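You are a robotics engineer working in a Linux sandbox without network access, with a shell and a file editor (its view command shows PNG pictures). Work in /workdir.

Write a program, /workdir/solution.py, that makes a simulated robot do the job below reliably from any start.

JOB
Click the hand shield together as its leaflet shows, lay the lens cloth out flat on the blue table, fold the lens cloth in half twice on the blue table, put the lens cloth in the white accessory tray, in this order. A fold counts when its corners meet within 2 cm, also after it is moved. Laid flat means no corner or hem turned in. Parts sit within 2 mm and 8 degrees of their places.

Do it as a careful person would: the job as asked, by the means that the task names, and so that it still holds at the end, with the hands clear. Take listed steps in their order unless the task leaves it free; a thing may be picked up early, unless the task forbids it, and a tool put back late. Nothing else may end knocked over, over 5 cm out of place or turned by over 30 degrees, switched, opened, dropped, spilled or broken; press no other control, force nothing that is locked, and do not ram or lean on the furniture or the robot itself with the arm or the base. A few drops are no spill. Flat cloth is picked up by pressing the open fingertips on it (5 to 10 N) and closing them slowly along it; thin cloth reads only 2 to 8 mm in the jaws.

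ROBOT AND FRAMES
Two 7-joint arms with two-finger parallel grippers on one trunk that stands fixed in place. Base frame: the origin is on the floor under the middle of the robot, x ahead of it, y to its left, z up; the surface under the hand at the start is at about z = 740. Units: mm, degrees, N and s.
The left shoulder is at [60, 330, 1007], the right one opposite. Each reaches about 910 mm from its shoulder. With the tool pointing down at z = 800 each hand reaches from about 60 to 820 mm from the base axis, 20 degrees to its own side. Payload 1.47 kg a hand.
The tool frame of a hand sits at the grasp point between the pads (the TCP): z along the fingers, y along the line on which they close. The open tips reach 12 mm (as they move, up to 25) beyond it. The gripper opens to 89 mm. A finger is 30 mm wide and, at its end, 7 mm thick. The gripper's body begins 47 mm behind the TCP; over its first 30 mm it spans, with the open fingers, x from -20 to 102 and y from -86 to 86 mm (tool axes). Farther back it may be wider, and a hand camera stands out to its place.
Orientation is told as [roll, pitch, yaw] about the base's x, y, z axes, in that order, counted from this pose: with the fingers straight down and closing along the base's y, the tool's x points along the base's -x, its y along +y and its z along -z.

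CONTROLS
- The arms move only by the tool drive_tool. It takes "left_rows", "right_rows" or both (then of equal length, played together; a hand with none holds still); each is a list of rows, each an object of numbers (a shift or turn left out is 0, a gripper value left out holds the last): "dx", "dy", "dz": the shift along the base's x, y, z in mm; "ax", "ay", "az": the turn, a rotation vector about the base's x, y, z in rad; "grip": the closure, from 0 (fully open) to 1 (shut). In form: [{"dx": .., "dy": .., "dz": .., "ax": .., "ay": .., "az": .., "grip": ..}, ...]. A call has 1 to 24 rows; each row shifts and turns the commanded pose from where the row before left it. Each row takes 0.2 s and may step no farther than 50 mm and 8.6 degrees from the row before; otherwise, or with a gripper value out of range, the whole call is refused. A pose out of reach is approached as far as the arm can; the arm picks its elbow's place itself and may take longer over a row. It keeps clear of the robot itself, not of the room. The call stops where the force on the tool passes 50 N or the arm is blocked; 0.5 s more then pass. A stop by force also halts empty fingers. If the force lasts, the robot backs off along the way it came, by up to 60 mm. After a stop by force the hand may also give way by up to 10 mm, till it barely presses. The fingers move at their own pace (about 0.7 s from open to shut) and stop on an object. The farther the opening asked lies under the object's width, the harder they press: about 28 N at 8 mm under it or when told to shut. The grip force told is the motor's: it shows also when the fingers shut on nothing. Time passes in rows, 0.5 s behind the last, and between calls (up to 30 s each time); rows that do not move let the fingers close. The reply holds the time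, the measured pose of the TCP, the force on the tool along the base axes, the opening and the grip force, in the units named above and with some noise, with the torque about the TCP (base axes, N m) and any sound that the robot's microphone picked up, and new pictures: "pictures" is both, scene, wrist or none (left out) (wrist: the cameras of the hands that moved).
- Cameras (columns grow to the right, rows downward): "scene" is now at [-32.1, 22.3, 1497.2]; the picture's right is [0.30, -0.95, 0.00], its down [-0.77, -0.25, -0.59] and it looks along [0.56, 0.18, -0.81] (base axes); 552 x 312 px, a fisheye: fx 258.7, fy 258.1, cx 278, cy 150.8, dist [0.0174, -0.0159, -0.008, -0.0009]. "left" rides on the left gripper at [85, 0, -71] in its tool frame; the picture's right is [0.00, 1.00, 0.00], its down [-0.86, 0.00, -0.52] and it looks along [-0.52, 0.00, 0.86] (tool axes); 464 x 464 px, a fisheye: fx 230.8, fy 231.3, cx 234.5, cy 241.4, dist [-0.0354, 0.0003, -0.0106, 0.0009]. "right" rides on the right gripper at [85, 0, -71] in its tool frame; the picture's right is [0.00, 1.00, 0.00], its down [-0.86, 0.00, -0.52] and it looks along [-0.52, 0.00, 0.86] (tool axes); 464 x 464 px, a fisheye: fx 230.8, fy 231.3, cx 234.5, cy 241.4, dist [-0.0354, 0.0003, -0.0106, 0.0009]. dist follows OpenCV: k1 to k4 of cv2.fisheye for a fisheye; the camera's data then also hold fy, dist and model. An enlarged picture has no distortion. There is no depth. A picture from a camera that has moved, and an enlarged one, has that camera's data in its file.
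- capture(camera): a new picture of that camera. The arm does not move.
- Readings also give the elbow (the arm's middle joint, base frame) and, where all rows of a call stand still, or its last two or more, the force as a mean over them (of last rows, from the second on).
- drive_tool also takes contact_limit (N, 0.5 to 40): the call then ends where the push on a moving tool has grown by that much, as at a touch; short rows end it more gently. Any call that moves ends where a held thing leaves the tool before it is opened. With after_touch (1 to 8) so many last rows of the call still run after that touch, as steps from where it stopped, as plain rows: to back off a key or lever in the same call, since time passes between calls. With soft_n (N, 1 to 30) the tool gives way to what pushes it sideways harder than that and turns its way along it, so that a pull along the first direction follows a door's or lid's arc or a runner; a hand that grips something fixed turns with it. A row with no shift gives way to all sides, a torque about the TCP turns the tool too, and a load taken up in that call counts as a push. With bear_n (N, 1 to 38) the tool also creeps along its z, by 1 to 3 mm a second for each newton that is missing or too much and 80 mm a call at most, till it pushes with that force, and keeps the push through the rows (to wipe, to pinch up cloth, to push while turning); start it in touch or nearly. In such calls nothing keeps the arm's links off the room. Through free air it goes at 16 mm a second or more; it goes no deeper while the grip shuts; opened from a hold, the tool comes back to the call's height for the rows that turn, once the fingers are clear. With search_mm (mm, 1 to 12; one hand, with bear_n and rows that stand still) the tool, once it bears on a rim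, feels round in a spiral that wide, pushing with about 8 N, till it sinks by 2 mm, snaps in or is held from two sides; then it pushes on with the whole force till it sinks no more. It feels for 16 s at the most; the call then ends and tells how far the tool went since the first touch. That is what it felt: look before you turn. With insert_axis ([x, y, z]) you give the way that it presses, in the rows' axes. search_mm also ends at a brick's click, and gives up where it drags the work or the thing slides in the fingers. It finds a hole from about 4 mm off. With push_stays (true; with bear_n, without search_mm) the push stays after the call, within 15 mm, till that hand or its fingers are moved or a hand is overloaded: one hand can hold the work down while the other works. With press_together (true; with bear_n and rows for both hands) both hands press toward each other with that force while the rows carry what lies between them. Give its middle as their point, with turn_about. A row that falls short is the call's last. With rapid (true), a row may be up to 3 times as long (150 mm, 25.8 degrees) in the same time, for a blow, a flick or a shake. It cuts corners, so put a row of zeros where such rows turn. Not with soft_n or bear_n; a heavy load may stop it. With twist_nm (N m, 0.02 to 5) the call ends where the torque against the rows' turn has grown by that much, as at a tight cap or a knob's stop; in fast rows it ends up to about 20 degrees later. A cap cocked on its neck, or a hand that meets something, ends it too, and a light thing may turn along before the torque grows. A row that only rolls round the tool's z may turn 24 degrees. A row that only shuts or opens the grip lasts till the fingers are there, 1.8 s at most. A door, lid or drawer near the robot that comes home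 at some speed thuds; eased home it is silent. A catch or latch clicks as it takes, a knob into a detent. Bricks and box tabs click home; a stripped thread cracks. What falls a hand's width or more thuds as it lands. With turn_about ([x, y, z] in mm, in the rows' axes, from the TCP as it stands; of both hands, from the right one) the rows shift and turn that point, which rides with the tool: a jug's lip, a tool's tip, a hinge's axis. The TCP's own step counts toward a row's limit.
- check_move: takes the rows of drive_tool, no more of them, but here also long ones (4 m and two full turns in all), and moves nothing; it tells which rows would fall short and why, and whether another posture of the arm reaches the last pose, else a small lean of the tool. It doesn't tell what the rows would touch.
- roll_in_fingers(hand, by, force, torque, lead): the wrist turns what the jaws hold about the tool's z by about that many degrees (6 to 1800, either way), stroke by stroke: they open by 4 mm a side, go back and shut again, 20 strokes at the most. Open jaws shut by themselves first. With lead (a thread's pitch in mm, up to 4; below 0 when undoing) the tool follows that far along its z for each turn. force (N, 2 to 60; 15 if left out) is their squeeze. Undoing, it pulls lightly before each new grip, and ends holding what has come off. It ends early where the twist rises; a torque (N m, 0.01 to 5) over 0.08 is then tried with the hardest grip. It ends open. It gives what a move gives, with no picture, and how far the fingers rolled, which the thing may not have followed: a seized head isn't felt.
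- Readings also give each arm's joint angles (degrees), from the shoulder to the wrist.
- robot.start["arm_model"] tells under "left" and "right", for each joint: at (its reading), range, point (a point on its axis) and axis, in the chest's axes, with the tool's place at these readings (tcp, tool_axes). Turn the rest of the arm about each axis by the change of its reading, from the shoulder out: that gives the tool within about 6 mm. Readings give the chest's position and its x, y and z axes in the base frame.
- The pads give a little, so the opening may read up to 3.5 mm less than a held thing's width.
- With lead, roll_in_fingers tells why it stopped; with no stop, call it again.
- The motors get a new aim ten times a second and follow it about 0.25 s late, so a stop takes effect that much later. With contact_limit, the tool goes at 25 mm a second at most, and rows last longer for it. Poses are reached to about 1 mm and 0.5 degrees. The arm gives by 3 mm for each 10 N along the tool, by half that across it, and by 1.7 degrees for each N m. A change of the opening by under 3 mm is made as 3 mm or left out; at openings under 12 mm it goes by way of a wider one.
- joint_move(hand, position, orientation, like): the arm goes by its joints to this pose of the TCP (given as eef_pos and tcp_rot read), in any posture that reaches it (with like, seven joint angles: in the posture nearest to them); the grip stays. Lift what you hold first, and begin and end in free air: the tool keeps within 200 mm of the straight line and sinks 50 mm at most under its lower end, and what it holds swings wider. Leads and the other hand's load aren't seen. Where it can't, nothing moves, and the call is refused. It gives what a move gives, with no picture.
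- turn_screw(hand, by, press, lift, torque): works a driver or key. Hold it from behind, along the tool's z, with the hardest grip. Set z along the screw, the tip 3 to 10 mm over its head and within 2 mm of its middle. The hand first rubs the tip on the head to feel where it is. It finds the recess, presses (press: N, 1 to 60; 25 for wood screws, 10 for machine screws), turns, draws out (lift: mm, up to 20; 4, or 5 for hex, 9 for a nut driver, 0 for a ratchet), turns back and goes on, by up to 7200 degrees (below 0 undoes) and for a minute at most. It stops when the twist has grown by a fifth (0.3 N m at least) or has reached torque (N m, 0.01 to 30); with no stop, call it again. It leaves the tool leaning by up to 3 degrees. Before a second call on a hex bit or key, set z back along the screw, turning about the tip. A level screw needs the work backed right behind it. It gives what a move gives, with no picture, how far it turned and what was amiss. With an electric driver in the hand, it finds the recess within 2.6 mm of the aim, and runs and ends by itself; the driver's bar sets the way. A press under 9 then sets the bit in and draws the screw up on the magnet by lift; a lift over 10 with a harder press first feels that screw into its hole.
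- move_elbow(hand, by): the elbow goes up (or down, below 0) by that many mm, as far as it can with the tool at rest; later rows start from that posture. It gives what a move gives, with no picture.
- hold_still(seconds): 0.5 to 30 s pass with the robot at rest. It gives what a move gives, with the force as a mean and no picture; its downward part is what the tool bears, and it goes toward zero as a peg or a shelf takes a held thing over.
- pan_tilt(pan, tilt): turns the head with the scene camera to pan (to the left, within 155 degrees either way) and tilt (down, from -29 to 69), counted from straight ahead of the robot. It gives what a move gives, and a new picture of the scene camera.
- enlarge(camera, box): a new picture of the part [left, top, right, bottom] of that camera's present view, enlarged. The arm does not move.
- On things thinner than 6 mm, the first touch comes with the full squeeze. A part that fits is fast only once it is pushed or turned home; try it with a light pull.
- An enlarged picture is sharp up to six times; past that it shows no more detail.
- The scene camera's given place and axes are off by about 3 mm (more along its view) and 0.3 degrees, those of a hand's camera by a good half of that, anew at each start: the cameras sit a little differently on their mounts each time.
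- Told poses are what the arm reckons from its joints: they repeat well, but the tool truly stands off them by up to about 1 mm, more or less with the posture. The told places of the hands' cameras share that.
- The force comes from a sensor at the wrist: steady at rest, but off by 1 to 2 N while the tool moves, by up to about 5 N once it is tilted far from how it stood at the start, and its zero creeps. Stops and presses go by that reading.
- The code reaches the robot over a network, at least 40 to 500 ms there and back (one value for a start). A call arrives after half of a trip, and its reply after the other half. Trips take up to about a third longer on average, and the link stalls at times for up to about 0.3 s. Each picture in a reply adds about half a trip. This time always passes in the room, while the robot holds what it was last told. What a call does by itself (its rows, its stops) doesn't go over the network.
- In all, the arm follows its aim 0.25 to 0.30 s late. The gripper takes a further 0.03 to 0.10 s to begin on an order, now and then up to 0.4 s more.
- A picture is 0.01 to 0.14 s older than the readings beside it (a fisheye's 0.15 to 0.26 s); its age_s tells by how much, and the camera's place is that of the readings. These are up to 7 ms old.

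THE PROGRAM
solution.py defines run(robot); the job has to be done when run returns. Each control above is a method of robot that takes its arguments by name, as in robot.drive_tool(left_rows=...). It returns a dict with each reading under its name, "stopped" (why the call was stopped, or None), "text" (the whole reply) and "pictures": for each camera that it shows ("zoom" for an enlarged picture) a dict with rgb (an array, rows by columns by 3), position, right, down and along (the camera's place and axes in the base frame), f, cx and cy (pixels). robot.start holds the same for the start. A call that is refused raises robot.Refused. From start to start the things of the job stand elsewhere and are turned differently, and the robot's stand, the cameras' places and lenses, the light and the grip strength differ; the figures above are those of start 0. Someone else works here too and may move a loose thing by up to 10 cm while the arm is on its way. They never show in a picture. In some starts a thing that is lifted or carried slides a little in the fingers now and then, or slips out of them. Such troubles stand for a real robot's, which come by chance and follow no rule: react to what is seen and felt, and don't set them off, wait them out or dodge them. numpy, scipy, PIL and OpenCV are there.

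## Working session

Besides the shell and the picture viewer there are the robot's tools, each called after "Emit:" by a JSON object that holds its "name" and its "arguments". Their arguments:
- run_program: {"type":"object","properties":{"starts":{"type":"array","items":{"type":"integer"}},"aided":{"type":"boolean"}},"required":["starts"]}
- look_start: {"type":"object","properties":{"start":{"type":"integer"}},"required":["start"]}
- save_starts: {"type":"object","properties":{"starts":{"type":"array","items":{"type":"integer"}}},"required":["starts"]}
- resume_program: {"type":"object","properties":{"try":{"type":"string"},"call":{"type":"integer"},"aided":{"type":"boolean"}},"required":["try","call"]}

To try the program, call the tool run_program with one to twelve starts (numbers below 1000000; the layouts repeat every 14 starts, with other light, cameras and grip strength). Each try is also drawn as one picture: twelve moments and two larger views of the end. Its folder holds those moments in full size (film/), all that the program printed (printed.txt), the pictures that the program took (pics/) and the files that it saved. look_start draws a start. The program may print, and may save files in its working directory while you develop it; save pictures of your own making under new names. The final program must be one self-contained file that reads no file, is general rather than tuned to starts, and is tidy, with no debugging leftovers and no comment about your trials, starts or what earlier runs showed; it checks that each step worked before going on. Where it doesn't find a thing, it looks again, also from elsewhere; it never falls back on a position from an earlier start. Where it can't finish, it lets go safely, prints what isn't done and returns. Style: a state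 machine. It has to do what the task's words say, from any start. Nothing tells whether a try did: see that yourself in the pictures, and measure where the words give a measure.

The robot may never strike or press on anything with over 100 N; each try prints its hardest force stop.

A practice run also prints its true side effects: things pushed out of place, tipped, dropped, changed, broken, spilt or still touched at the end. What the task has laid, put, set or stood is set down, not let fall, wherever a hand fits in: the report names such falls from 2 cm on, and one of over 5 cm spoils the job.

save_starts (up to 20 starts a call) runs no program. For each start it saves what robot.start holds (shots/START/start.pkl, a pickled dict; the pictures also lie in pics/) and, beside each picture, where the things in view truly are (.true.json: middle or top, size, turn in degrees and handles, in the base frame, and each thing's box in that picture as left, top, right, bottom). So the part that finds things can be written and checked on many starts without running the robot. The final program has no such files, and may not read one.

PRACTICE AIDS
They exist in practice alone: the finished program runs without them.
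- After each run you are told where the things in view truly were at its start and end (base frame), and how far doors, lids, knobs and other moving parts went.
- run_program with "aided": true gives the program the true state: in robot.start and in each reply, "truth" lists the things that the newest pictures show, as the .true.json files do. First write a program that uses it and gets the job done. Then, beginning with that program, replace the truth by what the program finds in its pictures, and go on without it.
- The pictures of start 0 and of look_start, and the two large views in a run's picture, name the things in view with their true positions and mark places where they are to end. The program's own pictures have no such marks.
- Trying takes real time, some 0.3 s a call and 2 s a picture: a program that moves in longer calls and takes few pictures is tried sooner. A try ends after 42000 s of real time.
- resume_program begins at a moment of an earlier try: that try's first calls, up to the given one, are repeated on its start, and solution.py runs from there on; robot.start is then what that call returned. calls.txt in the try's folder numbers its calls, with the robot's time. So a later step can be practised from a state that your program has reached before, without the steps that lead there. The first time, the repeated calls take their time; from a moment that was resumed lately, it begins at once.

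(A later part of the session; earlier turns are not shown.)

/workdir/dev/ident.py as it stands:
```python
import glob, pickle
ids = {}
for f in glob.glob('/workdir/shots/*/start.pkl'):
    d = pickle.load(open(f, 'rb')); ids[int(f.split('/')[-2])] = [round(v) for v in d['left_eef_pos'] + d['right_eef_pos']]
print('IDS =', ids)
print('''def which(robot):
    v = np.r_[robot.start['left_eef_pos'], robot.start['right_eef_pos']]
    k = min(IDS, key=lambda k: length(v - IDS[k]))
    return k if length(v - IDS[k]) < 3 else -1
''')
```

View /workdir/pics/m.png

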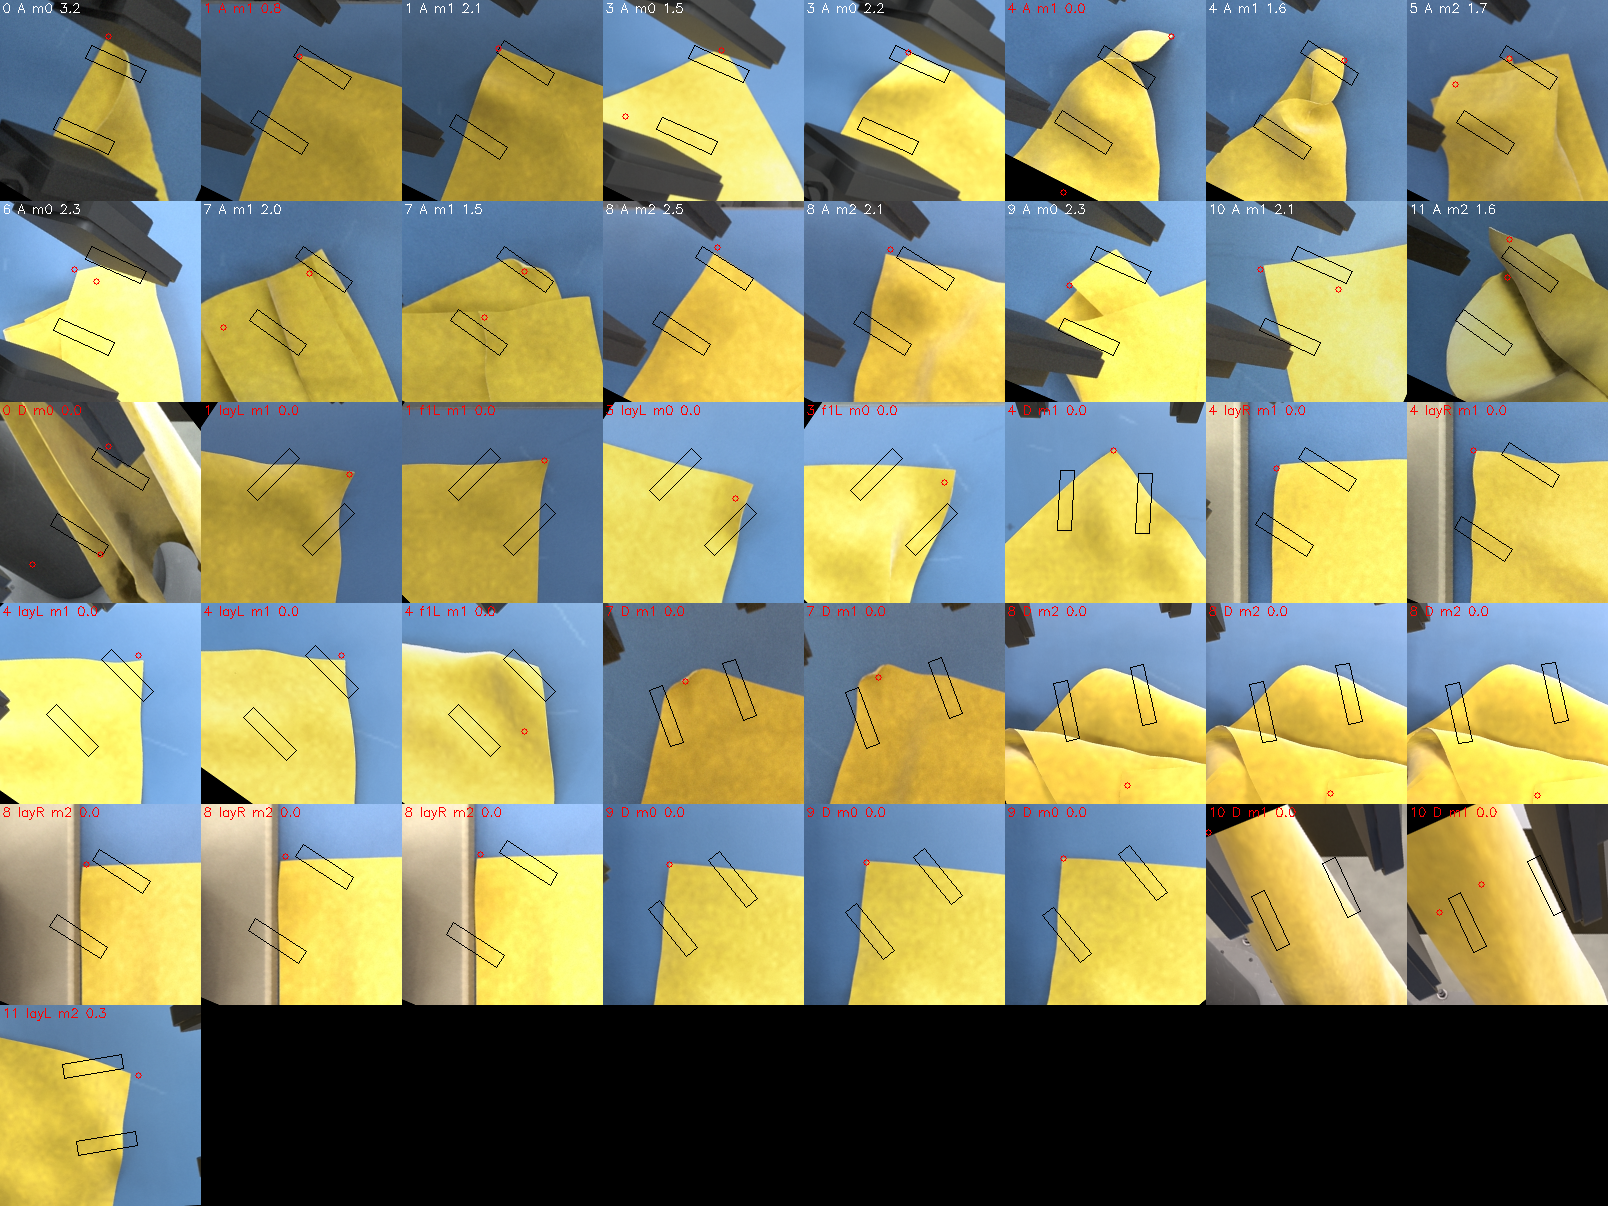

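```bash
cd /workdir; ls; ls dev runs; wc -l dev/*.py
```

```text
__pycache__
dev
pics
runs
shots
solution.py
start0
dev:
base.py
chk.py
cl.py
cl2.py
core.py
dbg.py
e1.py
e2.py
e3.py
e4.py
e5.py
e6.py
e7.py
ident.py
ids.py
lg.sh
mk.sh
mont.py
off.py
ov.py

runs:
002_start1
003_start1
004_start0
004_start1
004_start10
006_start1
007_start1
007_start5
008_start1
008_start11
008_start12
008_start13
008_start15
008_start2
008_start4
008_start5
008_start7
008_start8
009_start0
009_start1
009_start10
009_start11
009_start2
009_start3
009_start4
009_start5
009_start6
009_start7
009_start8
009_start9
010_start6
011_start0
011_start1
011_start10
011_start11
011_start2
011_start3
011_start4
011_start5
011_start6
011_start7
011_start8
011_start9
   58 dev/base.py
   11 dev/chk.py
  120 dev/cl.py
  321 dev/cl2.py
  322 dev/core.py
   27 dev/dbg.py
   18 dev/e1.py
   28 dev/e2.py
   26 dev/e3.py
  107 dev/e4.py
   35 dev/e5.py
   29 dev/e6.py
   30 dev/e7.py
   10 dev/ident.py
    6 dev/ids.py
   14 dev/mont.py
   22 dev/off.py
   17 dev/ov.py
 1201 total
```

```bash
cd /workdir/dev; cat core.py; cat dbg.py ids.py mk.sh lg.sh
```

```text
import math

import cv2
import numpy as np
from scipy import ndimage, optimize
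from scipy.spatial.transform import Rotation

DOWN = np.diag([-1.0, 1.0, -1.0])
UP = np.array([0.0, 0.0, 1.0])
CAMERA_IN_TOOL = np.array([85.0, 0.0, -71.0])


class Trouble(Exception):
    """A step did not work."""


# ---------------------------------------------------------------- geometry

def unit(v):
    v = np.asarray(v, float)
    return v / max(np.linalg.norm(v), 1e-9)


def length(v):
    return float(np.linalg.norm(v))


def at(xy, z):
    return np.array([xy[0], xy[1], z], float)


def heading(degrees):
    return np.array([math.cos(math.radians(degrees)), math.sin(math.radians(degrees))])


def bearing(v):
    return math.degrees(math.atan2(v[1], v[0]))


def wrap(degrees, period=360.0):
    return (degrees + period / 2) % period - period / 2


def turn(axis, degrees):
    return Rotation.from_rotvec(unit(axis) * math.radians(degrees)).as_matrix()


def rotvec(matrix):
    return Rotation.from_matrix(matrix).as_rotvec()


def tool(yaw, lean=0.0, toward=0.0):
    """Fingers down, turned by yaw, then leant so that they point toward a bearing."""
    return turn(at(heading(toward - 90), 0), lean) @ turn(UP, yaw) @ DOWN


def frame(along, closing):
    """The tool's axes from the way the fingers point and the line on which they close."""
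    z = unit(along)
    y = unit(closing - z * np.dot(closing, z))
    return np.column_stack([np.cross(y, z), y, z])


def angles_of(axes):
    return [float(a) for a in Rotation.from_matrix(axes @ DOWN.T).as_euler("xyz", degrees=True)]


def grip_for(opening):
    return float(np.clip(1 - opening / 88.8, 0, 1))


# ---------------------------------------------------------------- cameras

def project(pic, points):
    d = np.asarray(points, float) - pic["position"]
    x, y, z = d @ pic["right"], d @ pic["down"], d @ pic["along"]
    if pic.get("model") == "fisheye":
        r = np.maximum(np.hypot(x, y), 1e-9)
        t = np.arctan2(r, z)
        s = t * np.polyval(np.r_[pic["dist"][::-1], 1], t * t) / r
    else:
        s = 1 / np.maximum(z, 1e-6)
    return np.stack([pic["cx"] + pic["f"] * x * s, pic["cy"] + pic.get("fy", pic["f"]) * y * s], -1)


def rays(pic, pixels):
    pixels = np.asarray(pixels, float)
    x = (pixels[..., 0] - pic["cx"]) / pic["f"]
    y = (pixels[..., 1] - pic["cy"]) / pic.get("fy", pic["f"])
    z = np.ones_like(x)
    if pic.get("model") == "fisheye":
        r = np.maximum(np.hypot(x, y), 1e-9)
        t = r.copy()
        for _ in range(8):
            t = r / np.polyval(np.r_[pic["dist"][::-1], 1], np.minimum(t, 1.5) ** 2)
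        x, y, z = x * np.sin(t) / r, y * np.sin(t) / r, np.cos(t)
    d = x[..., None] * pic["right"] + y[..., None] * pic["down"] + z[..., None] * pic["along"]
    return d / np.linalg.norm(d, axis=-1, keepdims=True)


def on_plane(pic, pixels, z):
    d = rays(pic, pixels)
    return pic["position"] + d * ((z - pic["position"][2]) / d[..., 2])[..., None]


def box_round(pic, points):
    """The part of the picture that holds these points."""
    pixels = project(pic, points)
    height, width = pic["rgb"].shape[:2]
    low = np.clip(pixels.min(0), 0, [width - 20, height - 20])
    high = np.clip(pixels.max(0), low + 20, [width, height])
    return [int(low[0]), int(low[1]), int(high[0]), int(high[1])]


def square(centre, half, z):
    return np.array([[centre[0] + a * half, centre[1] + b * half, z] for a in (-1, 0, 1) for b in (-1, 0, 1)])


class Plan:
    """A picture redrawn on a level plane as seen from above: rows run along x, columns along y."""

    def __init__(self, pic, centre, half, z, step=1.0):
        self.pic, self.z, self.step = pic, z, step
        half = np.broadcast_to(half, 2)
        self.origin = np.asarray(centre[:2], float) - half
        i, j = np.mgrid[:int(2 * half[0] / step) + 1, :int(2 * half[1] / step) + 1]
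        self.x, self.y = self.origin[0] + i * step, self.origin[1] + j * step
        pixels = project(pic, np.dstack([self.x, self.y, np.full(i.shape, z)])).astype(np.float32)
        height, width = pic["rgb"].shape[:2]
        self.seen = (pixels >= 0).all(2) & (pixels[..., 0] <= width - 1) & (pixels[..., 1] <= height - 1)
        self.rgb = cv2.remap(np.ascontiguousarray(pic["rgb"]), pixels[..., 0], pixels[..., 1], cv2.INTER_LINEAR)

    def place(self, cells):
        """Base x, y of (column, row) cells."""
        return self.origin + np.asarray(cells, float)[..., ::-1] * self.step

    def cell(self, xy):
        return ((np.asarray(xy, float)[..., :2] - self.origin) / self.step)[..., ::-1]


# ---------------------------------------------------------------- arms

class Kinematics:
    """The arm's own model: where the tool is for given joints, and the reverse."""

    def __init__(self, model, chest, chest_axes):
        axes = np.array(chest_axes, float).T
        self.zero = np.radians(model["at"])
        self.limits = np.radians(model["range"])
        self.points = np.array(model["point"]) @ axes.T + chest
        self.axes = np.array([unit(axes @ a) for a in model["axis"]])
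        self.tcp = axes @ model["tcp"] + chest
        self.tool = axes @ np.array(model["tool_axes"]).T
        self.shoulder = self.points[0]

    def forward(self, joints):
        spin, shift = np.eye(3), np.zeros(3)
        points, axes = [], []
        turns = Rotation.from_rotvec(self.axes * (joints - self.zero)[:, None]).as_matrix()
        for point, axis, step in zip(self.points, self.axes, turns):
            points.append(spin @ point + shift)
            axes.append(spin @ axis)
            shift = shift + spin @ (point - step @ point)
            spin = spin @ step
        return spin @ self.tcp + shift, spin @ self.tool, np.array(points), np.array(axes)

    def solve(self, position, axes, seed):
        """Joints near the seed that reach the pose, or None."""
        joints = np.array(seed, float)
        for _ in range(60):
            p, r, points, joint_axes = self.forward(joints)
            error = np.r_[(position - p) / 300, rotvec(axes @ r.T)]
            if length(error) < 1e-3:
                return joints
            jacobian = np.vstack([np.cross(joint_axes, p - points).T / 300, joint_axes.T])
            step = jacobian.T @ np.linalg.solve(jacobian @ jacobian.T + 2e-3 * np.eye(6), error)
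            joints = joints + step * min(1, 0.4 / max(np.abs(step).max(), 1e-9))
        return None

    def margin(self, joints):
        """Degrees left to the nearest joint limit or to the stretched elbow."""
        room = np.minimum(joints - self.limits[:, 0], self.limits[:, 1] - joints)
        return float(min(np.degrees(room).min(), np.degrees(joints[3]) - 22))

    def posture(self, position, axes):
        """Elbow-up joints for the pose, or None."""
        reach = position - self.shoulder
        first = math.radians(bearing(reach)) * self.axes[0][2]
        best = None
        for last in (-2.0, 0.0, 2.0):
            joints = self.solve(position, axes, [first, 0.3, 0, 1.7, 0, 1.2, last])
            if joints is not None:
                joints[6] = wrap(joints[6], 2 * math.pi)
                cost = abs(joints[2]) + abs(joints[4])
                if self.margin(joints) > 0 and (best is None or cost < best[0]):
                    best = cost, joints
        return None if best is None else best[1]


class Arm:
    """One arm. It keeps track of the commanded pose, from which drive_tool's rows count."""

    def __init__(self, rig, name):
        start = rig.robot.start
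        self.rig, self.name = rig, name
        self.model = Kinematics(rig.arm_model[name], np.array(start["chest position"]), start["chest axes"])
        self.sync()

    def reading(self, key):
        return self.rig.last[f"{self.name}_{key}"]

    @property
    def position(self):
        return np.array(self.reading("eef_pos"), float)

    @property
    def axes(self):
        return Rotation.from_euler("xyz", self.reading("tcp_rot"), degrees=True).as_matrix() @ DOWN

    @property
    def joints(self):
        return np.radians(self.reading("joint angles"))

    @property
    def opening(self):
        return float(self.reading("grip_width"))

    @property
    def force(self):
        return np.array(self.reading("wrist_force"), float)

    def sync(self):
        self.aim, self.aim_axes = self.position, self.axes

    def rows(self, position=None, axes=None, opening=None, speed=240.0, count=None):
        """Rows for a straight move from the commanded pose, which is moved on to its end."""
        position = self.aim if position is None else np.asarray(position, float)
        axes = self.aim_axes if axes is None else axes
        shift, spin = position - self.aim, rotvec(axes @ self.aim_axes.T)
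        count = count or max(1, math.ceil(length(shift) / (0.2 * speed)), math.ceil(length(spin) / 0.145))
        row = dict(zip(("dx", "dy", "dz", "ax", "ay", "az"), map(float, np.r_[shift, spin] / count)))
        if opening is not None:
            row["grip"] = grip_for(opening)
        self.aim, self.aim_axes = position.copy(), axes
        return [dict(row) for _ in range(count)]

    def drive(self, rows, **options):
        return self.rig.drive({self: rows}, **options)

    def move(self, position=None, axes=None, opening=None, speed=240.0, **options):
        return self.drive(self.rows(position, axes, opening, speed), **options)

    def travel(self, position, axes):
        """Go through free air to a pose, by the joints where a straight move would wind up the wrist."""
        position = np.asarray(position, float)
        goal = self.model.posture(position, axes)
        if goal is not None and np.abs(goal - self.joints)[[2, 4]].max() < 0.8 and self.passable(position, axes):
            return self.move(position, axes)
        like = {} if goal is None else {"like": [float(a) for a in np.degrees(goal)]}
        self.rig.note(self.rig.robot.joint_move(hand=self.name, position=[float(v) for v in position],
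                                                orientation=angles_of(axes), **like))
        self.aim, self.aim_axes = position.copy(), axes

    def passable(self, position, axes, joints=None, start=None):
        """The joints at the end of a straight move, if they keep off their limits on the way."""
        joints = self.joints if joints is None else joints
        first, first_axes = start or (self.aim, self.aim_axes)
        spin = rotvec(axes @ first_axes.T)
        count = max(1, math.ceil(length(position - first) / 120), math.ceil(length(spin) / 0.5))
        for s in np.arange(1, count + 1) / count:
            joints = self.model.solve(first + s * (position - first),
                                      Rotation.from_rotvec(s * spin).as_matrix() @ first_axes, joints)
            if joints is None or self.model.margin(joints) < 6:
                return None
        return list(joints)


class Rig:
    """The robot with its two arms and its latest readings."""

    def __init__(self, robot):
        self.robot, self.last = robot, robot.start
        self.arm_model = robot.start.get("arm_model")
        self.left, self.right = Arm(self, "left"), Arm(self, "right")
        self.lenses = dict(robot.start["pictures"])

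    def note(self, reply):
        self.last = {**self.last, **reply}
        return reply

    def drive(self, plan, **options):
        """Play rows for one or both arms; the reply of the last call."""
        count = max(len(rows) for rows in plan.values())
        plan = {arm: rows + [{}] * (count - len(rows)) for arm, rows in plan.items()}
        for first in range(0, count, 24):
            part = {f"{arm.name}_rows": rows[first:first + 24] for arm, rows in plan.items()}
            reply = self.note(self.robot.drive_tool(**part, **options))
            if reply["stopped"]:
                break
        for arm in plan:
            if reply["stopped"] or "bear_n" in options or "soft_n" in options or length(arm.aim - arm.position) > 12:
                arm.sync()
        return reply

    def capture(self, camera):
        self.seen = self.robot.capture(camera=camera)
        return self.seen["pictures"][camera]

    def enlarge(self, camera, box):
        self.seen = self.robot.enlarge(camera=camera, box=box)
        return self.seen["pictures"]["zoom"]

    def lens(self, arm):
        """The data of a hand's camera where it stands now."""
        if arm.name not in self.lenses:
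            self.lenses[arm.name] = self.capture(arm.name)
        r, lens = arm.axes, self.lenses[arm.name]
        return dict(lens, position=arm.position + r @ CAMERA_IN_TOOL, right=r[:, 1],
                    down=r @ [-0.856, 0, -0.517], along=r @ [-0.517, 0, 0.856])

    def close_up(self, arm, points):
        return self.enlarge(arm.name, box_round(self.lens(arm), points))
# ---- development only
import os, pickle
def truth(o, name):
    for t in o.get('truth') or []:
        if t['name'] == name: return t
def ct(o, tag=''):
    t = truth(o, 'lens cloth')
    if t: log('   cloth', tag, str(t['own_corners']).replace('.0', ''), t['top_z'], t['lies_open'])
    return t
def log(*a):
    with open('log.txt', 'a') as f: print(*a, file=f)
def keep(name, obj):
    pickle.dump(obj, open(name + '.pkl', 'wb'))
_note = Rig.note
def _n(self, r):
    _note(self, r)
    s = 't%.1f' % r.get('t', -1)
    for a in (self.left, self.right):
        k = np.r_[a.position, a.opening, a.axes.ravel() * 50, a.force]
        if np.abs(getattr(a, '_k', 1e9) - k).max() > 1.5:
            a._k = k
            s += f" {a.name[0]} {a.reading('eef_pos')} {a.reading('tcp_rot')} F{a.reading('wrist_force')} T{a.reading('torque')} w{a.opening}/{a.reading('grasp_force')} J{[int(j) for j in a.reading('joint angles')]}".replace(', ', ',')
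    known = ('t:', 'left_', 'right_', 'chest', 'head', 'pictures', 'left joints', 'right joints')
    extra = [l for l in r.get('text', '').split('\n') if not l.startswith(known)]
    log(s, str(r.get('stopped') or '')[:70], ' | '.join(l[:200] for l in extra if l != r.get('stopped')))
    return r
Rig.note = _n
IDS = {3: [485, 424, 1006, 463, -4, 1035], 8: [405, 224, 1066, 421, -191, 1020], 5: [458, 249, 996, 444, -131, 1008], 9: [419, 384, 1023, 551, -31, 1024], 2: [377, 267, 1094, 389, -47, 1059], 11: [476, 242, 1005, 416, -203, 1090], 13: [432, 167, 1004, 444, -130, 999], 6: [372, 275, 1098, 463, -15, 1004], 14: [497, 376, 1041, 458, -67, 1011], 1410: [441, 421, 1098, 462, -25, 1013], 24: [481, 375, 1027, 389, -43, 1090], 1400: [398, 356, 1056, 391, -28, 1066], 7: [434, 163, 1040, 435, -158, 1062], 0: [427, 428, 1079, 460, -44, 1004], 10: [371, 276, 1082, 390, -40, 1069], 15: [402, 230, 1090, 437, -151, 1044], 12: [401, 231, 1045, 428, -176, 1039], 4: [495, 200, 990, 421, -192, 1069], 38: [492, 431, 1015, 457, -74, 1042], 1: [542, 326, 1006, 439, -146, 1026], 28: [500, 416, 997, 463, -8, 1020]}
def which(robot):
    v = np.r_[robot.start['left_eef_pos'], robot.start['right_eef_pos']]
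    k = min(IDS, key=lambda k: length(v - IDS[k]))
    return k if length(v - IDS[k]) < 3 else -1

#!/bin/bash
cd /workdir/dev; python3 ident.py > ids.py; cat core.py dbg.py ids.py "$@" > ../solution.py; python3 -m py_compile ../solution.py; date
#!/bin/bash
# compact log
sed 's/left joints allow.*\]//; s/right joints allow.*\]//; s/ J\[[-0-9,]*\]//g; s/ T\[[-0-9.,]*\]//g; s/stopped in row.*as much/STOP/' "$1" | cut -c1-${2:-190}
```

```bash
cd /workdir/dev; cat cl2.py; cat e7.py
```

```text
TABLE = 740.0
TIP = 25.0
CLOTH = 293.0
PINCH = 32.0
OPT = {}

def yellow(rgb):
    c = cv2.GaussianBlur(rgb, (3, 3), 0).astype(float)
    r, g, b = c[..., 0], c[..., 1], c[..., 2]
    return (g - b > 0.16 * g + 4) & (g > 0.7 * r) & (r > 0.95 * g) & ((g - b > 0.36 * g) | (r > 245))

def largest(mask):
    labels, count = ndimage.label(mask)
    return labels == 1 + np.argmax(ndimage.sum(mask, labels, range(1, count + 1))) if count else mask

class Shape:
    """The cloth's outline in a plan."""
    def __init__(self, plan, zone=True):
        self.plan = plan
        c = cv2.GaussianBlur(plan.rgb, (3, 3), 0).astype(float)
        sure = largest(ndimage.binary_opening(yellow(plan.rgb) & plan.seen & zone, iterations=2))
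        pale = (c[..., 0] - c[..., 2] > 4) & (c[..., 1] > 0.7 * c[..., 0]) & plan.seen & zone
        self.mask = ndimage.binary_fill_holes(ndimage.binary_dilation(sure, iterations=int(6 / plan.step), mask=pale | sure))
        self.area = self.mask.sum() * plan.step ** 2
        if self.area < 200: raise Trouble("no cloth in view")
        self.outline = plan.place(max(cv2.findContours(self.mask.astype(np.uint8), cv2.RETR_EXTERNAL, cv2.CHAIN_APPROX_NONE)[0], key=len)[:, 0])
        self.middle = np.array([plan.x[self.mask].mean(), plan.y[self.mask].mean()])

    def extreme(self, way, near=None, radius=1e9):
        o = self.outline
        if near is not None:
            d = np.linalg.norm(o - near, axis=1)
            o = o[d <= max(radius, d.min() + 10)]
        return o[np.argmax(o @ way)]

    def inward(self, tip, radius=45):
        m = self.mask & (np.hypot(self.plan.x - tip[0], self.plan.y - tip[1]) < radius)
        return unit([self.plan.x[m].mean() - tip[0], self.plan.y[m].mean() - tip[1]])

    def angle(self, tip, radius=45):
        m = self.mask & (np.hypot(self.plan.x - tip[0], self.plan.y - tip[1]) < radius)
        return 360 * m.sum() * self.plan.step ** 2 / (math.pi * radius ** 2)

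    def foothold(self, target, opening, yaw, cover=0.8, width=12):
        """The place nearest to the target at which both fingertips stand on the cloth."""
        plan = self.plan
        n = int((opening / 2 + 22) / plan.step); i, j = np.mgrid[-n:n + 1, -n:n + 1] * plan.step
        a, c = heading(yaw), heading(yaw + 90)
        u, v = i * a[0] + j * a[1], i * c[0] + j * c[1]
        ok = self.mask.copy()
        for side in (-1, 1):
            k = ((np.abs(u) <= width) & (side * v >= opening / 2 - 1) & (side * v <= opening / 2 + 8)).astype(np.float32)
            ok &= cv2.filter2D(self.mask.astype(np.float32), -1, k / k.sum(), borderType=cv2.BORDER_CONSTANT) >= cover
        d = np.where(ok, np.hypot(plan.x - target[0], plan.y - target[1]), 1e9)
        q = np.unravel_index(np.argmin(d), d.shape)
        return np.array([plan.x[q], plan.y[q]]) if ok.any() else np.asarray(target, float)

def azimuth(arm, p): return bearing(np.asarray(p[:2]) - arm.model.shoulder[:2])

def needed_lean(arm, tip, toward=None, reach=618.0):
    toward = azimuth(arm, tip) if toward is None else toward
    for lean in range(0, 80):
        z = tool(0, lean, toward)[:, 2]
        d = np.asarray(tip) - 272 * z - arm.model.shoulder
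        out = d - z * (d @ z)
        if length(d - 76 * unit(out)) <= reach: return float(lean)
    return None

def reaching(arm, tip, yaw):
    lean = needed_lean(arm, tip)
    if lean is None: lean = needed_lean(arm, tip, reach=634) or 62.0
    R = tool(yaw, lean, azimuth(arm, tip))
    return np.asarray(tip, float) - TIP * R[:, 2], R

def tip_of(arm): return arm.aim + TIP * arm.aim_axes[:, 2]

def path_rows(paths, speed=220.0):
    """paths: arm -> list of (tip, yaw)"""
    plan = {a: [] for a in paths}
    last = {a: (tip_of(a), a.yaw) for a in paths}
    for k in range(len(next(iter(paths.values())))):
        n = max(max(math.ceil(length(np.asarray(p[k][0]) - last[a][0]) / (0.2 * speed)), math.ceil(abs(p[k][1] - last[a][1]) / 7.5), 1) for a, p in paths.items())
        for s in np.arange(1, n + 1) / n:
            poses = {a: reaching(a, last[a][0] + s * (np.asarray(p[k][0]) - last[a][0]), last[a][1] + s * (p[k][1] - last[a][1])) for a, p in paths.items()}
            c = max(max(math.ceil(length(P - a.aim) / 49.5), math.ceil(length(rotvec(R @ a.aim_axes.T)) / 0.148), 1) for a, (P, R) in poses.items())
            for a, (P, R) in poses.items(): plan[a] += a.rows(P, R, count=c)
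        for a, p in paths.items(): last[a] = (np.asarray(p[k][0], float), p[k][1]); a.yaw = p[k][1]
    return plan

def follow(rig, paths, speed=220.0, **options):
    return rig.drive(path_rows(paths, speed), **options)

def look_down(rig, arm, xy, h=350, half=215, tag='', yaw=180):
    az = azimuth(arm, xy)
    if arm.name == 'right': yaw = 180 + az
    for lean in (6, 12, 20, 28, 36):
        R = tool(yaw, lean, yaw - 180)
        P = at(xy, TABLE + h) - R @ CAMERA_IN_TOOL + at(heading(yaw - 180) * h * math.tan(math.radians(8 - lean)) * 0.7, 0)
        need = needed_lean(arm, P + TIP * R[:, 2], yaw - 180)
        if need is not None and need <= lean: break
    arm.yaw = yaw
    if length(P - arm.aim) > 1: arm.travel(P, R)
    return see(rig, arm, xy, half, tag)

def see(rig, arm, xy, half, tag=''):
    pic = rig.close_up(arm, square(xy, half, TABLE)); t = ct(rig.seen, tag)
    OPT['n'] = OPT.get('n', 0) + 1
    keep('over_%02d_%s' % (OPT['n'], tag), (pic, t, xy, half))
    plan = Plan(pic, xy, half + 10, TABLE + 2, 1.0 if half > 100 else 0.5)
    return Shape(plan)

def pinch_pose(arm, xy, yaw):
    lean = needed_lean(arm, at(xy, TABLE + 40), yaw - 180, 626) or 0
    if lean: lean = max(lean, 8)
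    R = tool(yaw, lean, yaw - 180)
    return at(xy, TABLE) - TIP * R[:, 2] + (12 if lean else 0) * R[:, 0], R

def hover(arm, xy, yaw, opening, h=85):
    P, R = pinch_pose(arm, xy, yaw)
    arm.yaw = yaw
    if arm.passable(P + h * UP, R): arm.move(P + h * UP, R, opening)
    else:
        arm.travel(P + (h + 20) * UP, R); arm.move(P + h * UP, R, opening)

def pinch(rig, arm, xy, yaw, opening=PINCH, force=7):
    P, R = pinch_pose(arm, xy, yaw)
    log('pinch', arm.name, np.round(xy), 'yaw', round(yaw), 'mode', OPT['close'])
    arm.drive(arm.rows(P + 30 * UP, R, opening) + arm.rows(P + 6 * UP))
    arm.drive([{}, {}], bear_n=force)
    if OPT['close'] == 0:
        arm.drive([{'dz': -2.0}, {'grip': 1.0}, {}]); arm.sync()
    elif OPT['close'] == 1:
        arm.drive([{'grip': grip_for(9)}], bear_n=force)
        arm.drive([{'grip': 1.0}, {}]); arm.sync()
    else:
        arm.drive([{'grip': 1.0}, {}], bear_n=force)
        arm.drive([{'grip': 1.0, 'dz': 3.0}, {}]); arm.sync()
    arm.move(arm.aim + 14 * UP)
    log('GRIP', arm.name, OPT['close'], opening, arm.opening, arm.reading('grasp_force'))
    arm.pinched = np.asarray(xy)
    return arm.opening > 0.9

def pinch_corner(rig, arm, tip, inward, yaw, tag):
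    opening = PINCH
    for attempt in range(3):
        hover(arm, tip + 28 * inward, yaw, opening)
        shape = see(rig, arm, tip + 10 * inward, 55, tag)
        tip = shape.extreme(-inward, tip, 40); inward = shape.inward(tip)
        g = shape.foothold(tip, opening, yaw)
        arm.corner = tip
        if pinch(rig, arm, g, yaw, opening): return
        opening += 5
    raise Trouble('pinch')

def move_tray(rig, centre, yaw, to, to_yaw):
    L = rig.left
    g = lambda c, a: np.asarray(c[:2]) - 107.5 * heading(a)
    R = tool(yaw + 90 + 180 * 0)
    L.travel(at(g(centre, yaw), 880), R)
    L.drive(L.rows(at(g(centre, yaw), 778), opening=34) + L.rows(opening=0))
    L.drive(L.rows(at(g(to, to_yaw), 778), tool(to_yaw + 90), speed=120) + L.rows(opening=34) + L.rows(at(g(to, to_yaw), 860)))

def setup(rig):
    rig.capture('scene'); T = rig.seen
    B = truth(T, 'short kitting board')['centre']; x0, y0 = B[0] - 200, B[1] + 192.5
    t = truth(T, 'white accessory tray') or truth(rig.robot.start, 'white accessory tray'); c = t.get('top') or t['centre']
    rig.left.yaw = rig.right.yaw = 180
    move_tray(rig, c, wrap(t['yaw'], 90), [c[0], y0 + 512], 0)
    return x0, y0

def span(rig):
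    return length(tip_of(rig.left) - tip_of(rig.right))

def stretch(rig, most):
    L, R = rig.left, rig.right
    way = unit(tip_of(L) - tip_of(R)); before = span(rig)
    if most > before + 3:
        r = L.move(L.aim + way * (most - before), speed=60, contact_limit=2.0)
        log('stretched', round(before), round(span(rig)), bool(r['stopped']), L.opening, R.opening)
        if r['stopped']: return span(rig) - 5
    return span(rig)

class Cloth:
    def __init__(self, rig, x0, y0):
        self.rig, self.o = rig, np.array([x0, y0])
        self.L, self.R = rig.left, rig.right
        self.ry = 180 + azimuth(self.R, self.o + [60, 60])

    def p(self, x, y, z=None):
        return self.o + [x, y] if z is None else at(self.o + [x, y], TABLE + z)

    def survey(self, tag):
        return look_down(self.rig, self.L, self.p(180, 195), tag=tag)

    def holding(self):
        if min(self.L.opening, self.R.opening) < 0.5: raise Trouble('slipped')

    def park_right(self):
        follow(self.rig, {self.R: [(self.p(-10, -160, 250), self.ry)]})

    def kite(self, shape):
        rig, L, R = self.rig, self.L, self.R
        way = {0: heading(90), 1: heading(180), 2: heading(-90), 3: heading(0)}[OPT['first']]
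        tip = shape.extreme(way); inward = shape.inward(tip)
        g = shape.foothold(tip, 40, 180, .9)
        hover(L, g, 180, 40, 110)
        if not pinch(rig, L, g, 180, 40): raise Trouble('first pinch')
        follow(rig, {L: [(at(g, TABLE + 200), 180), (self.p(0, 90, 400), 180), (self.p(-75, 50, 380), 180), (self.p(-65, 50, 140), 180), (self.p(0, 65, 60), 180), (self.p(235, 135, 60), 180)]})
        for step in range(5):
            if L.opening < .5: raise Trouble('slipped')
            shape = look_down(rig, R, self.p(45, 70), 230, 95, 'tail')
            tail = shape.outline[np.argmax(np.linalg.norm(shape.outline - tip_of(L)[:2], axis=1))]
            if shape.outline[:, 0].min() > self.o[0] + 14: break
            follow(rig, {L: [(tip_of(L) + [25, 38, 42], 180)]}, speed=120)
        log('tail', tail)
        pinch_corner(rig, R, tail, shape.inward(tail), self.ry, 'A')

    def spread(self, most):
        rig, L, R = self.rig, self.L, self.R
        d = min(span(rig) - 5, 300)
        yr = max(70, 190 - d / 2)
        a, b = tip_of(L), tip_of(R)
        follow(rig, {L: [(at(a, a[2] + 40), L.yaw), (self.p(10, yr + d, 300), 180), (self.p(-70, yr + d, 280), 180)],
                     R: [(at(b, b[2] + 40), R.yaw), (self.p(10, yr, 300), self.ry), (self.p(-70, yr, 280), self.ry)]})
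        self.holding()
        d = stretch(rig, most)
        rig.capture('scene'); ct(rig.seen, 'hang')
        pts = [(-70, yr, 100), (0, yr - 5, 55), (312, 22, 45)]
        follow(rig, {R: [(self.p(*q), self.ry) for q in pts], L: [(self.p(q[0], q[1] + d, q[2]), 180) for q in pts]}, speed=170)
        L.drive(L.rows(opening=45) + L.rows(L.aim + 80 * UP))
        return d

    def near_corners(self, shape):
        return shape.extreme(heading(-135)), shape.extreme(heading(135))

    def hem_ready(self, shape):
        b, c = self.near_corners(shape)
        way = unit(c - b); side = np.array([way[1], -way[0]])
        o = shape.outline - b; along, off = o @ way, o @ side
        bins = [off[(along > s) & (along < s + 15)].min() for s in np.arange(10, length(c - b) - 25, 15)] or [99]
        log('hem', b, c, round(length(c - b)), round(min(bins)), round(max(bins)), round(shape.angle(b)), round(shape.angle(c)), 'area', round(shape.area / CLOTH ** 2, 2))
        return 255 < length(c - b) < 325 and max(np.abs(bins)) < 28 and shape.area > 0.62 * CLOTH ** 2 and max(shape.angle(b), shape.angle(c)) < 118

    def take_near(self, shape, tag):
        rig, L, R = self.rig, self.L, self.R
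        b, c = self.near_corners(shape)
        follow(rig, {L: [(at(c + [20, 0], TABLE + 150), L.yaw)]})
        pinch_corner(rig, R, b, shape.inward(b), self.ry, tag + 'R')
        pinch_corner(rig, L, c, shape.inward(c), OPT['lyaw'], tag + 'L')

    def lay_back(self):
        rig, L, R = self.rig, self.L, self.R
        d = span(rig) - 3; a, b = tip_of(L), tip_of(R)
        both = lambda pts: {R: [(self.p(*q), R.yaw) for q in pts], L: [(self.p(q[0], q[1] + d, q[2]), L.yaw) for q in pts]}
        follow(rig, both([(130, 55, 230), (230, 50, 310)]))
        self.holding()
        d = stretch(rig, 265)
        follow(rig, both([(340, 40, 300)]), speed=120)
        follow(rig, both([(325, 42, 282), (80, 60, 40), (50, 62, 10)]), speed=150)
        out = {R: heading(-135), L: heading(135)}
        rig.drive({h: h.rows(pinch_pose(h, tip_of(h)[:2], h.yaw)[0] + 4 * UP, pinch_pose(h, tip_of(h)[:2], h.yaw)[1], count=2) for h in (L, R)})
        rig.drive({h: [{}] + h.rows(h.aim + at(out[h] * 15, 0), opening=PINCH, count=2) + [{}] for h in (L, R)}, bear_n=3)
        rig.drive({h: h.rows(h.aim + 90 * UP) for h in (L, R)})

    def flat(self, shape):
        corners = [shape.extreme(heading(a)) for a in (-135, 135, 45, -45)]
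        log('flat?', round(shape.area / CLOTH ** 2, 3), [round(length(corners[i] - corners[i - 1])) for i in range(4)], [round(shape.angle(c)) for c in corners])
        return shape.area > 0.88 * CLOTH ** 2

    def fold_one(self, shape):
        rig, L, R = self.rig, self.L, self.R
        far = {R: shape.extreme(heading(-45)), L: shape.extreme(heading(45))}
        self.take_near(shape, 'f1')
        shift = self.o[0] + 190 - (far[R][0] + far[L][0]) / 2
        start = {h: tip_of(h) for h in (L, R)}
        inset = {h: h.pinched - h.corner for h in (L, R)}
        goal = {h: far[h] + [shift, 0] + inset[h] * [-1, 1] for h in (L, R)}
        back = {h: start[h][:2] + [shift, 0] for h in (L, R)}
        follow(rig, {h: [(at(back[h], TABLE + 25), h.yaw), (at(back[h] * .5 + goal[h] * .5, TABLE + 118), h.yaw)] for h in (L, R)}, speed=130)
        self.holding()
        for h in (L, R):
            s = see(rig, h, far[h] + [shift, 0], 50, 'far' + h.name)
            c = s.extreme(heading(45 if h is L else -45)); log('far', h.name, c, far[h] + [shift, 0], inset[h])
            goal[h] = c + [-OPT['short'], 0] + inset[h] * [0, 1]
        follow(rig, {h: [(at(goal[h] - [30, 0], TABLE + 45), h.yaw), (at(goal[h], TABLE + 16), h.yaw)] for h in (L, R)}, speed=110)
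        for h in (L, R): rig.enlarge(h.name, [110, 150, 360, 400])
        ct(rig.seen, 'before release')
        rig.drive({h: h.rows(opening=50) + [{}] + h.rows(h.aim + [10, 0, 80], speed=120) for h in (L, R)})

    def fold_two(self, shape):
        rig, L = self.rig, self.L
        c = [shape.extreme(heading(a)) for a in (-135, 135, 45, -45)]
        a, b = (c[1] + c[2]) / 2, (c[0] + c[3]) / 2
        way = unit(b - a); yaw = bearing(way) + 270
        g = a + way * (20 + 12)
        hover(L, g, yaw, 40)
        if not pinch(rig, L, g, yaw, 40): raise Trouble('pinch 2')
        goal = b - way * 15
        follow(rig, {L: [(at((g + goal) / 2, TABLE + 115), yaw)]}, speed=120)
        rig.capture('scene'); ct(rig.seen, 'apex')
        R = tool(yaw, OPT['tilt'], bearing(-way))
        L.drive(L.rows(at(goal - 30 * way, TABLE + 50) - TIP * R[:, 2], R, speed=100) + L.rows(at(goal, TABLE + 22) - TIP * R[:, 2], speed=100))
        rig.enlarge('left', [110, 150, 360, 400]); ct(rig.seen, 'before release')
        L.drive(L.rows(opening=50) + [{}] + L.rows(L.aim - 70 * R[:, 2], speed=120))

    def carry(self, shape):
        rig, L = self.rig, self.L
        if OPT['carry'] == 0:
            g, yaw, opening = shape.middle, 180, 70
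        else:
            tip = shape.extreme(heading(-45)); yaw, opening = 225, 44
            g = tip + shape.inward(tip) * 48
        hover(L, g, yaw, opening)
        pinch(rig, L, g, yaw, opening, 9)
        follow(rig, {L: [(at(g + [0, 30], TABLE + 190), yaw), (at(g + [0, 200], TABLE + 190), yaw)]}, speed=120)
        pic = rig.capture('scene'); ct(rig.seen, 'carried')
        rig.enlarge('scene', box_round(pic, np.r_[square(g + [0, 200], 110, 940), square(g + [0, 200], 110, 740)]))
        end = g + [0, 200] + (0 if OPT['carry'] == 0 else 1) * heading(-45) * 130
        follow(rig, {L: [(at(g + [0, 200], TABLE + 160), yaw), (at(end, TABLE + 10), yaw)]}, speed=100)
        L.drive([{}, {'grip': grip_for(opening)}, {}], bear_n=3)
        L.move(L.aim + 90 * UP)
def run(robot):
    rig = Rig(robot); k = which(robot); L, R = rig.left, rig.right
    OPT.update(close=k % 3, first=k % 4, lyaw=(135, 225, 100)[k // 4 % 3], short=(15, 5)[k % 2], tilt=(0, 45)[k // 2 % 2], carry=k % 2)
    log(OPT)
    C = Cloth(rig, *setup(rig))
    shape = C.survey('heap'); done = False
    for attempt in range(2):
        try:
            C.kite(shape)
            for n in range(3):
                C.spread(300 if n == 0 else 270)
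                shape = C.survey('spread')
                if C.hem_ready(shape): done = True; break
                if n == 2: break
                d = shape.extreme(heading(-160)); inward = shape.inward(d)
                log('D', d, round(length(d - tip_of(R)[:2])))
                pinch_corner(rig, L, d, inward, 180 + wrap(bearing(inward) - 180, 180) , 'D')
        except Trouble as e:
            log('TROUBLE', e)
        rig.drive({h: h.rows(opening=45) + h.rows(h.aim + 80 * UP) for h in (L, R)})
        if done: break
        C.park_right(); shape = C.survey('again'); OPT['first'] = (OPT['first'] + 1) % 4
    if not done: return
    C.take_near(shape, 'lay'); C.lay_back(); C.park_right()
    shape = C.survey('flat')
    if not C.flat(shape): return
    C.fold_one(shape); C.park_right()
    shape = C.survey('fold1'); C.fold_two(shape)
    shape = C.survey('fold2'); C.carry(shape)
    C.survey('carried')
```

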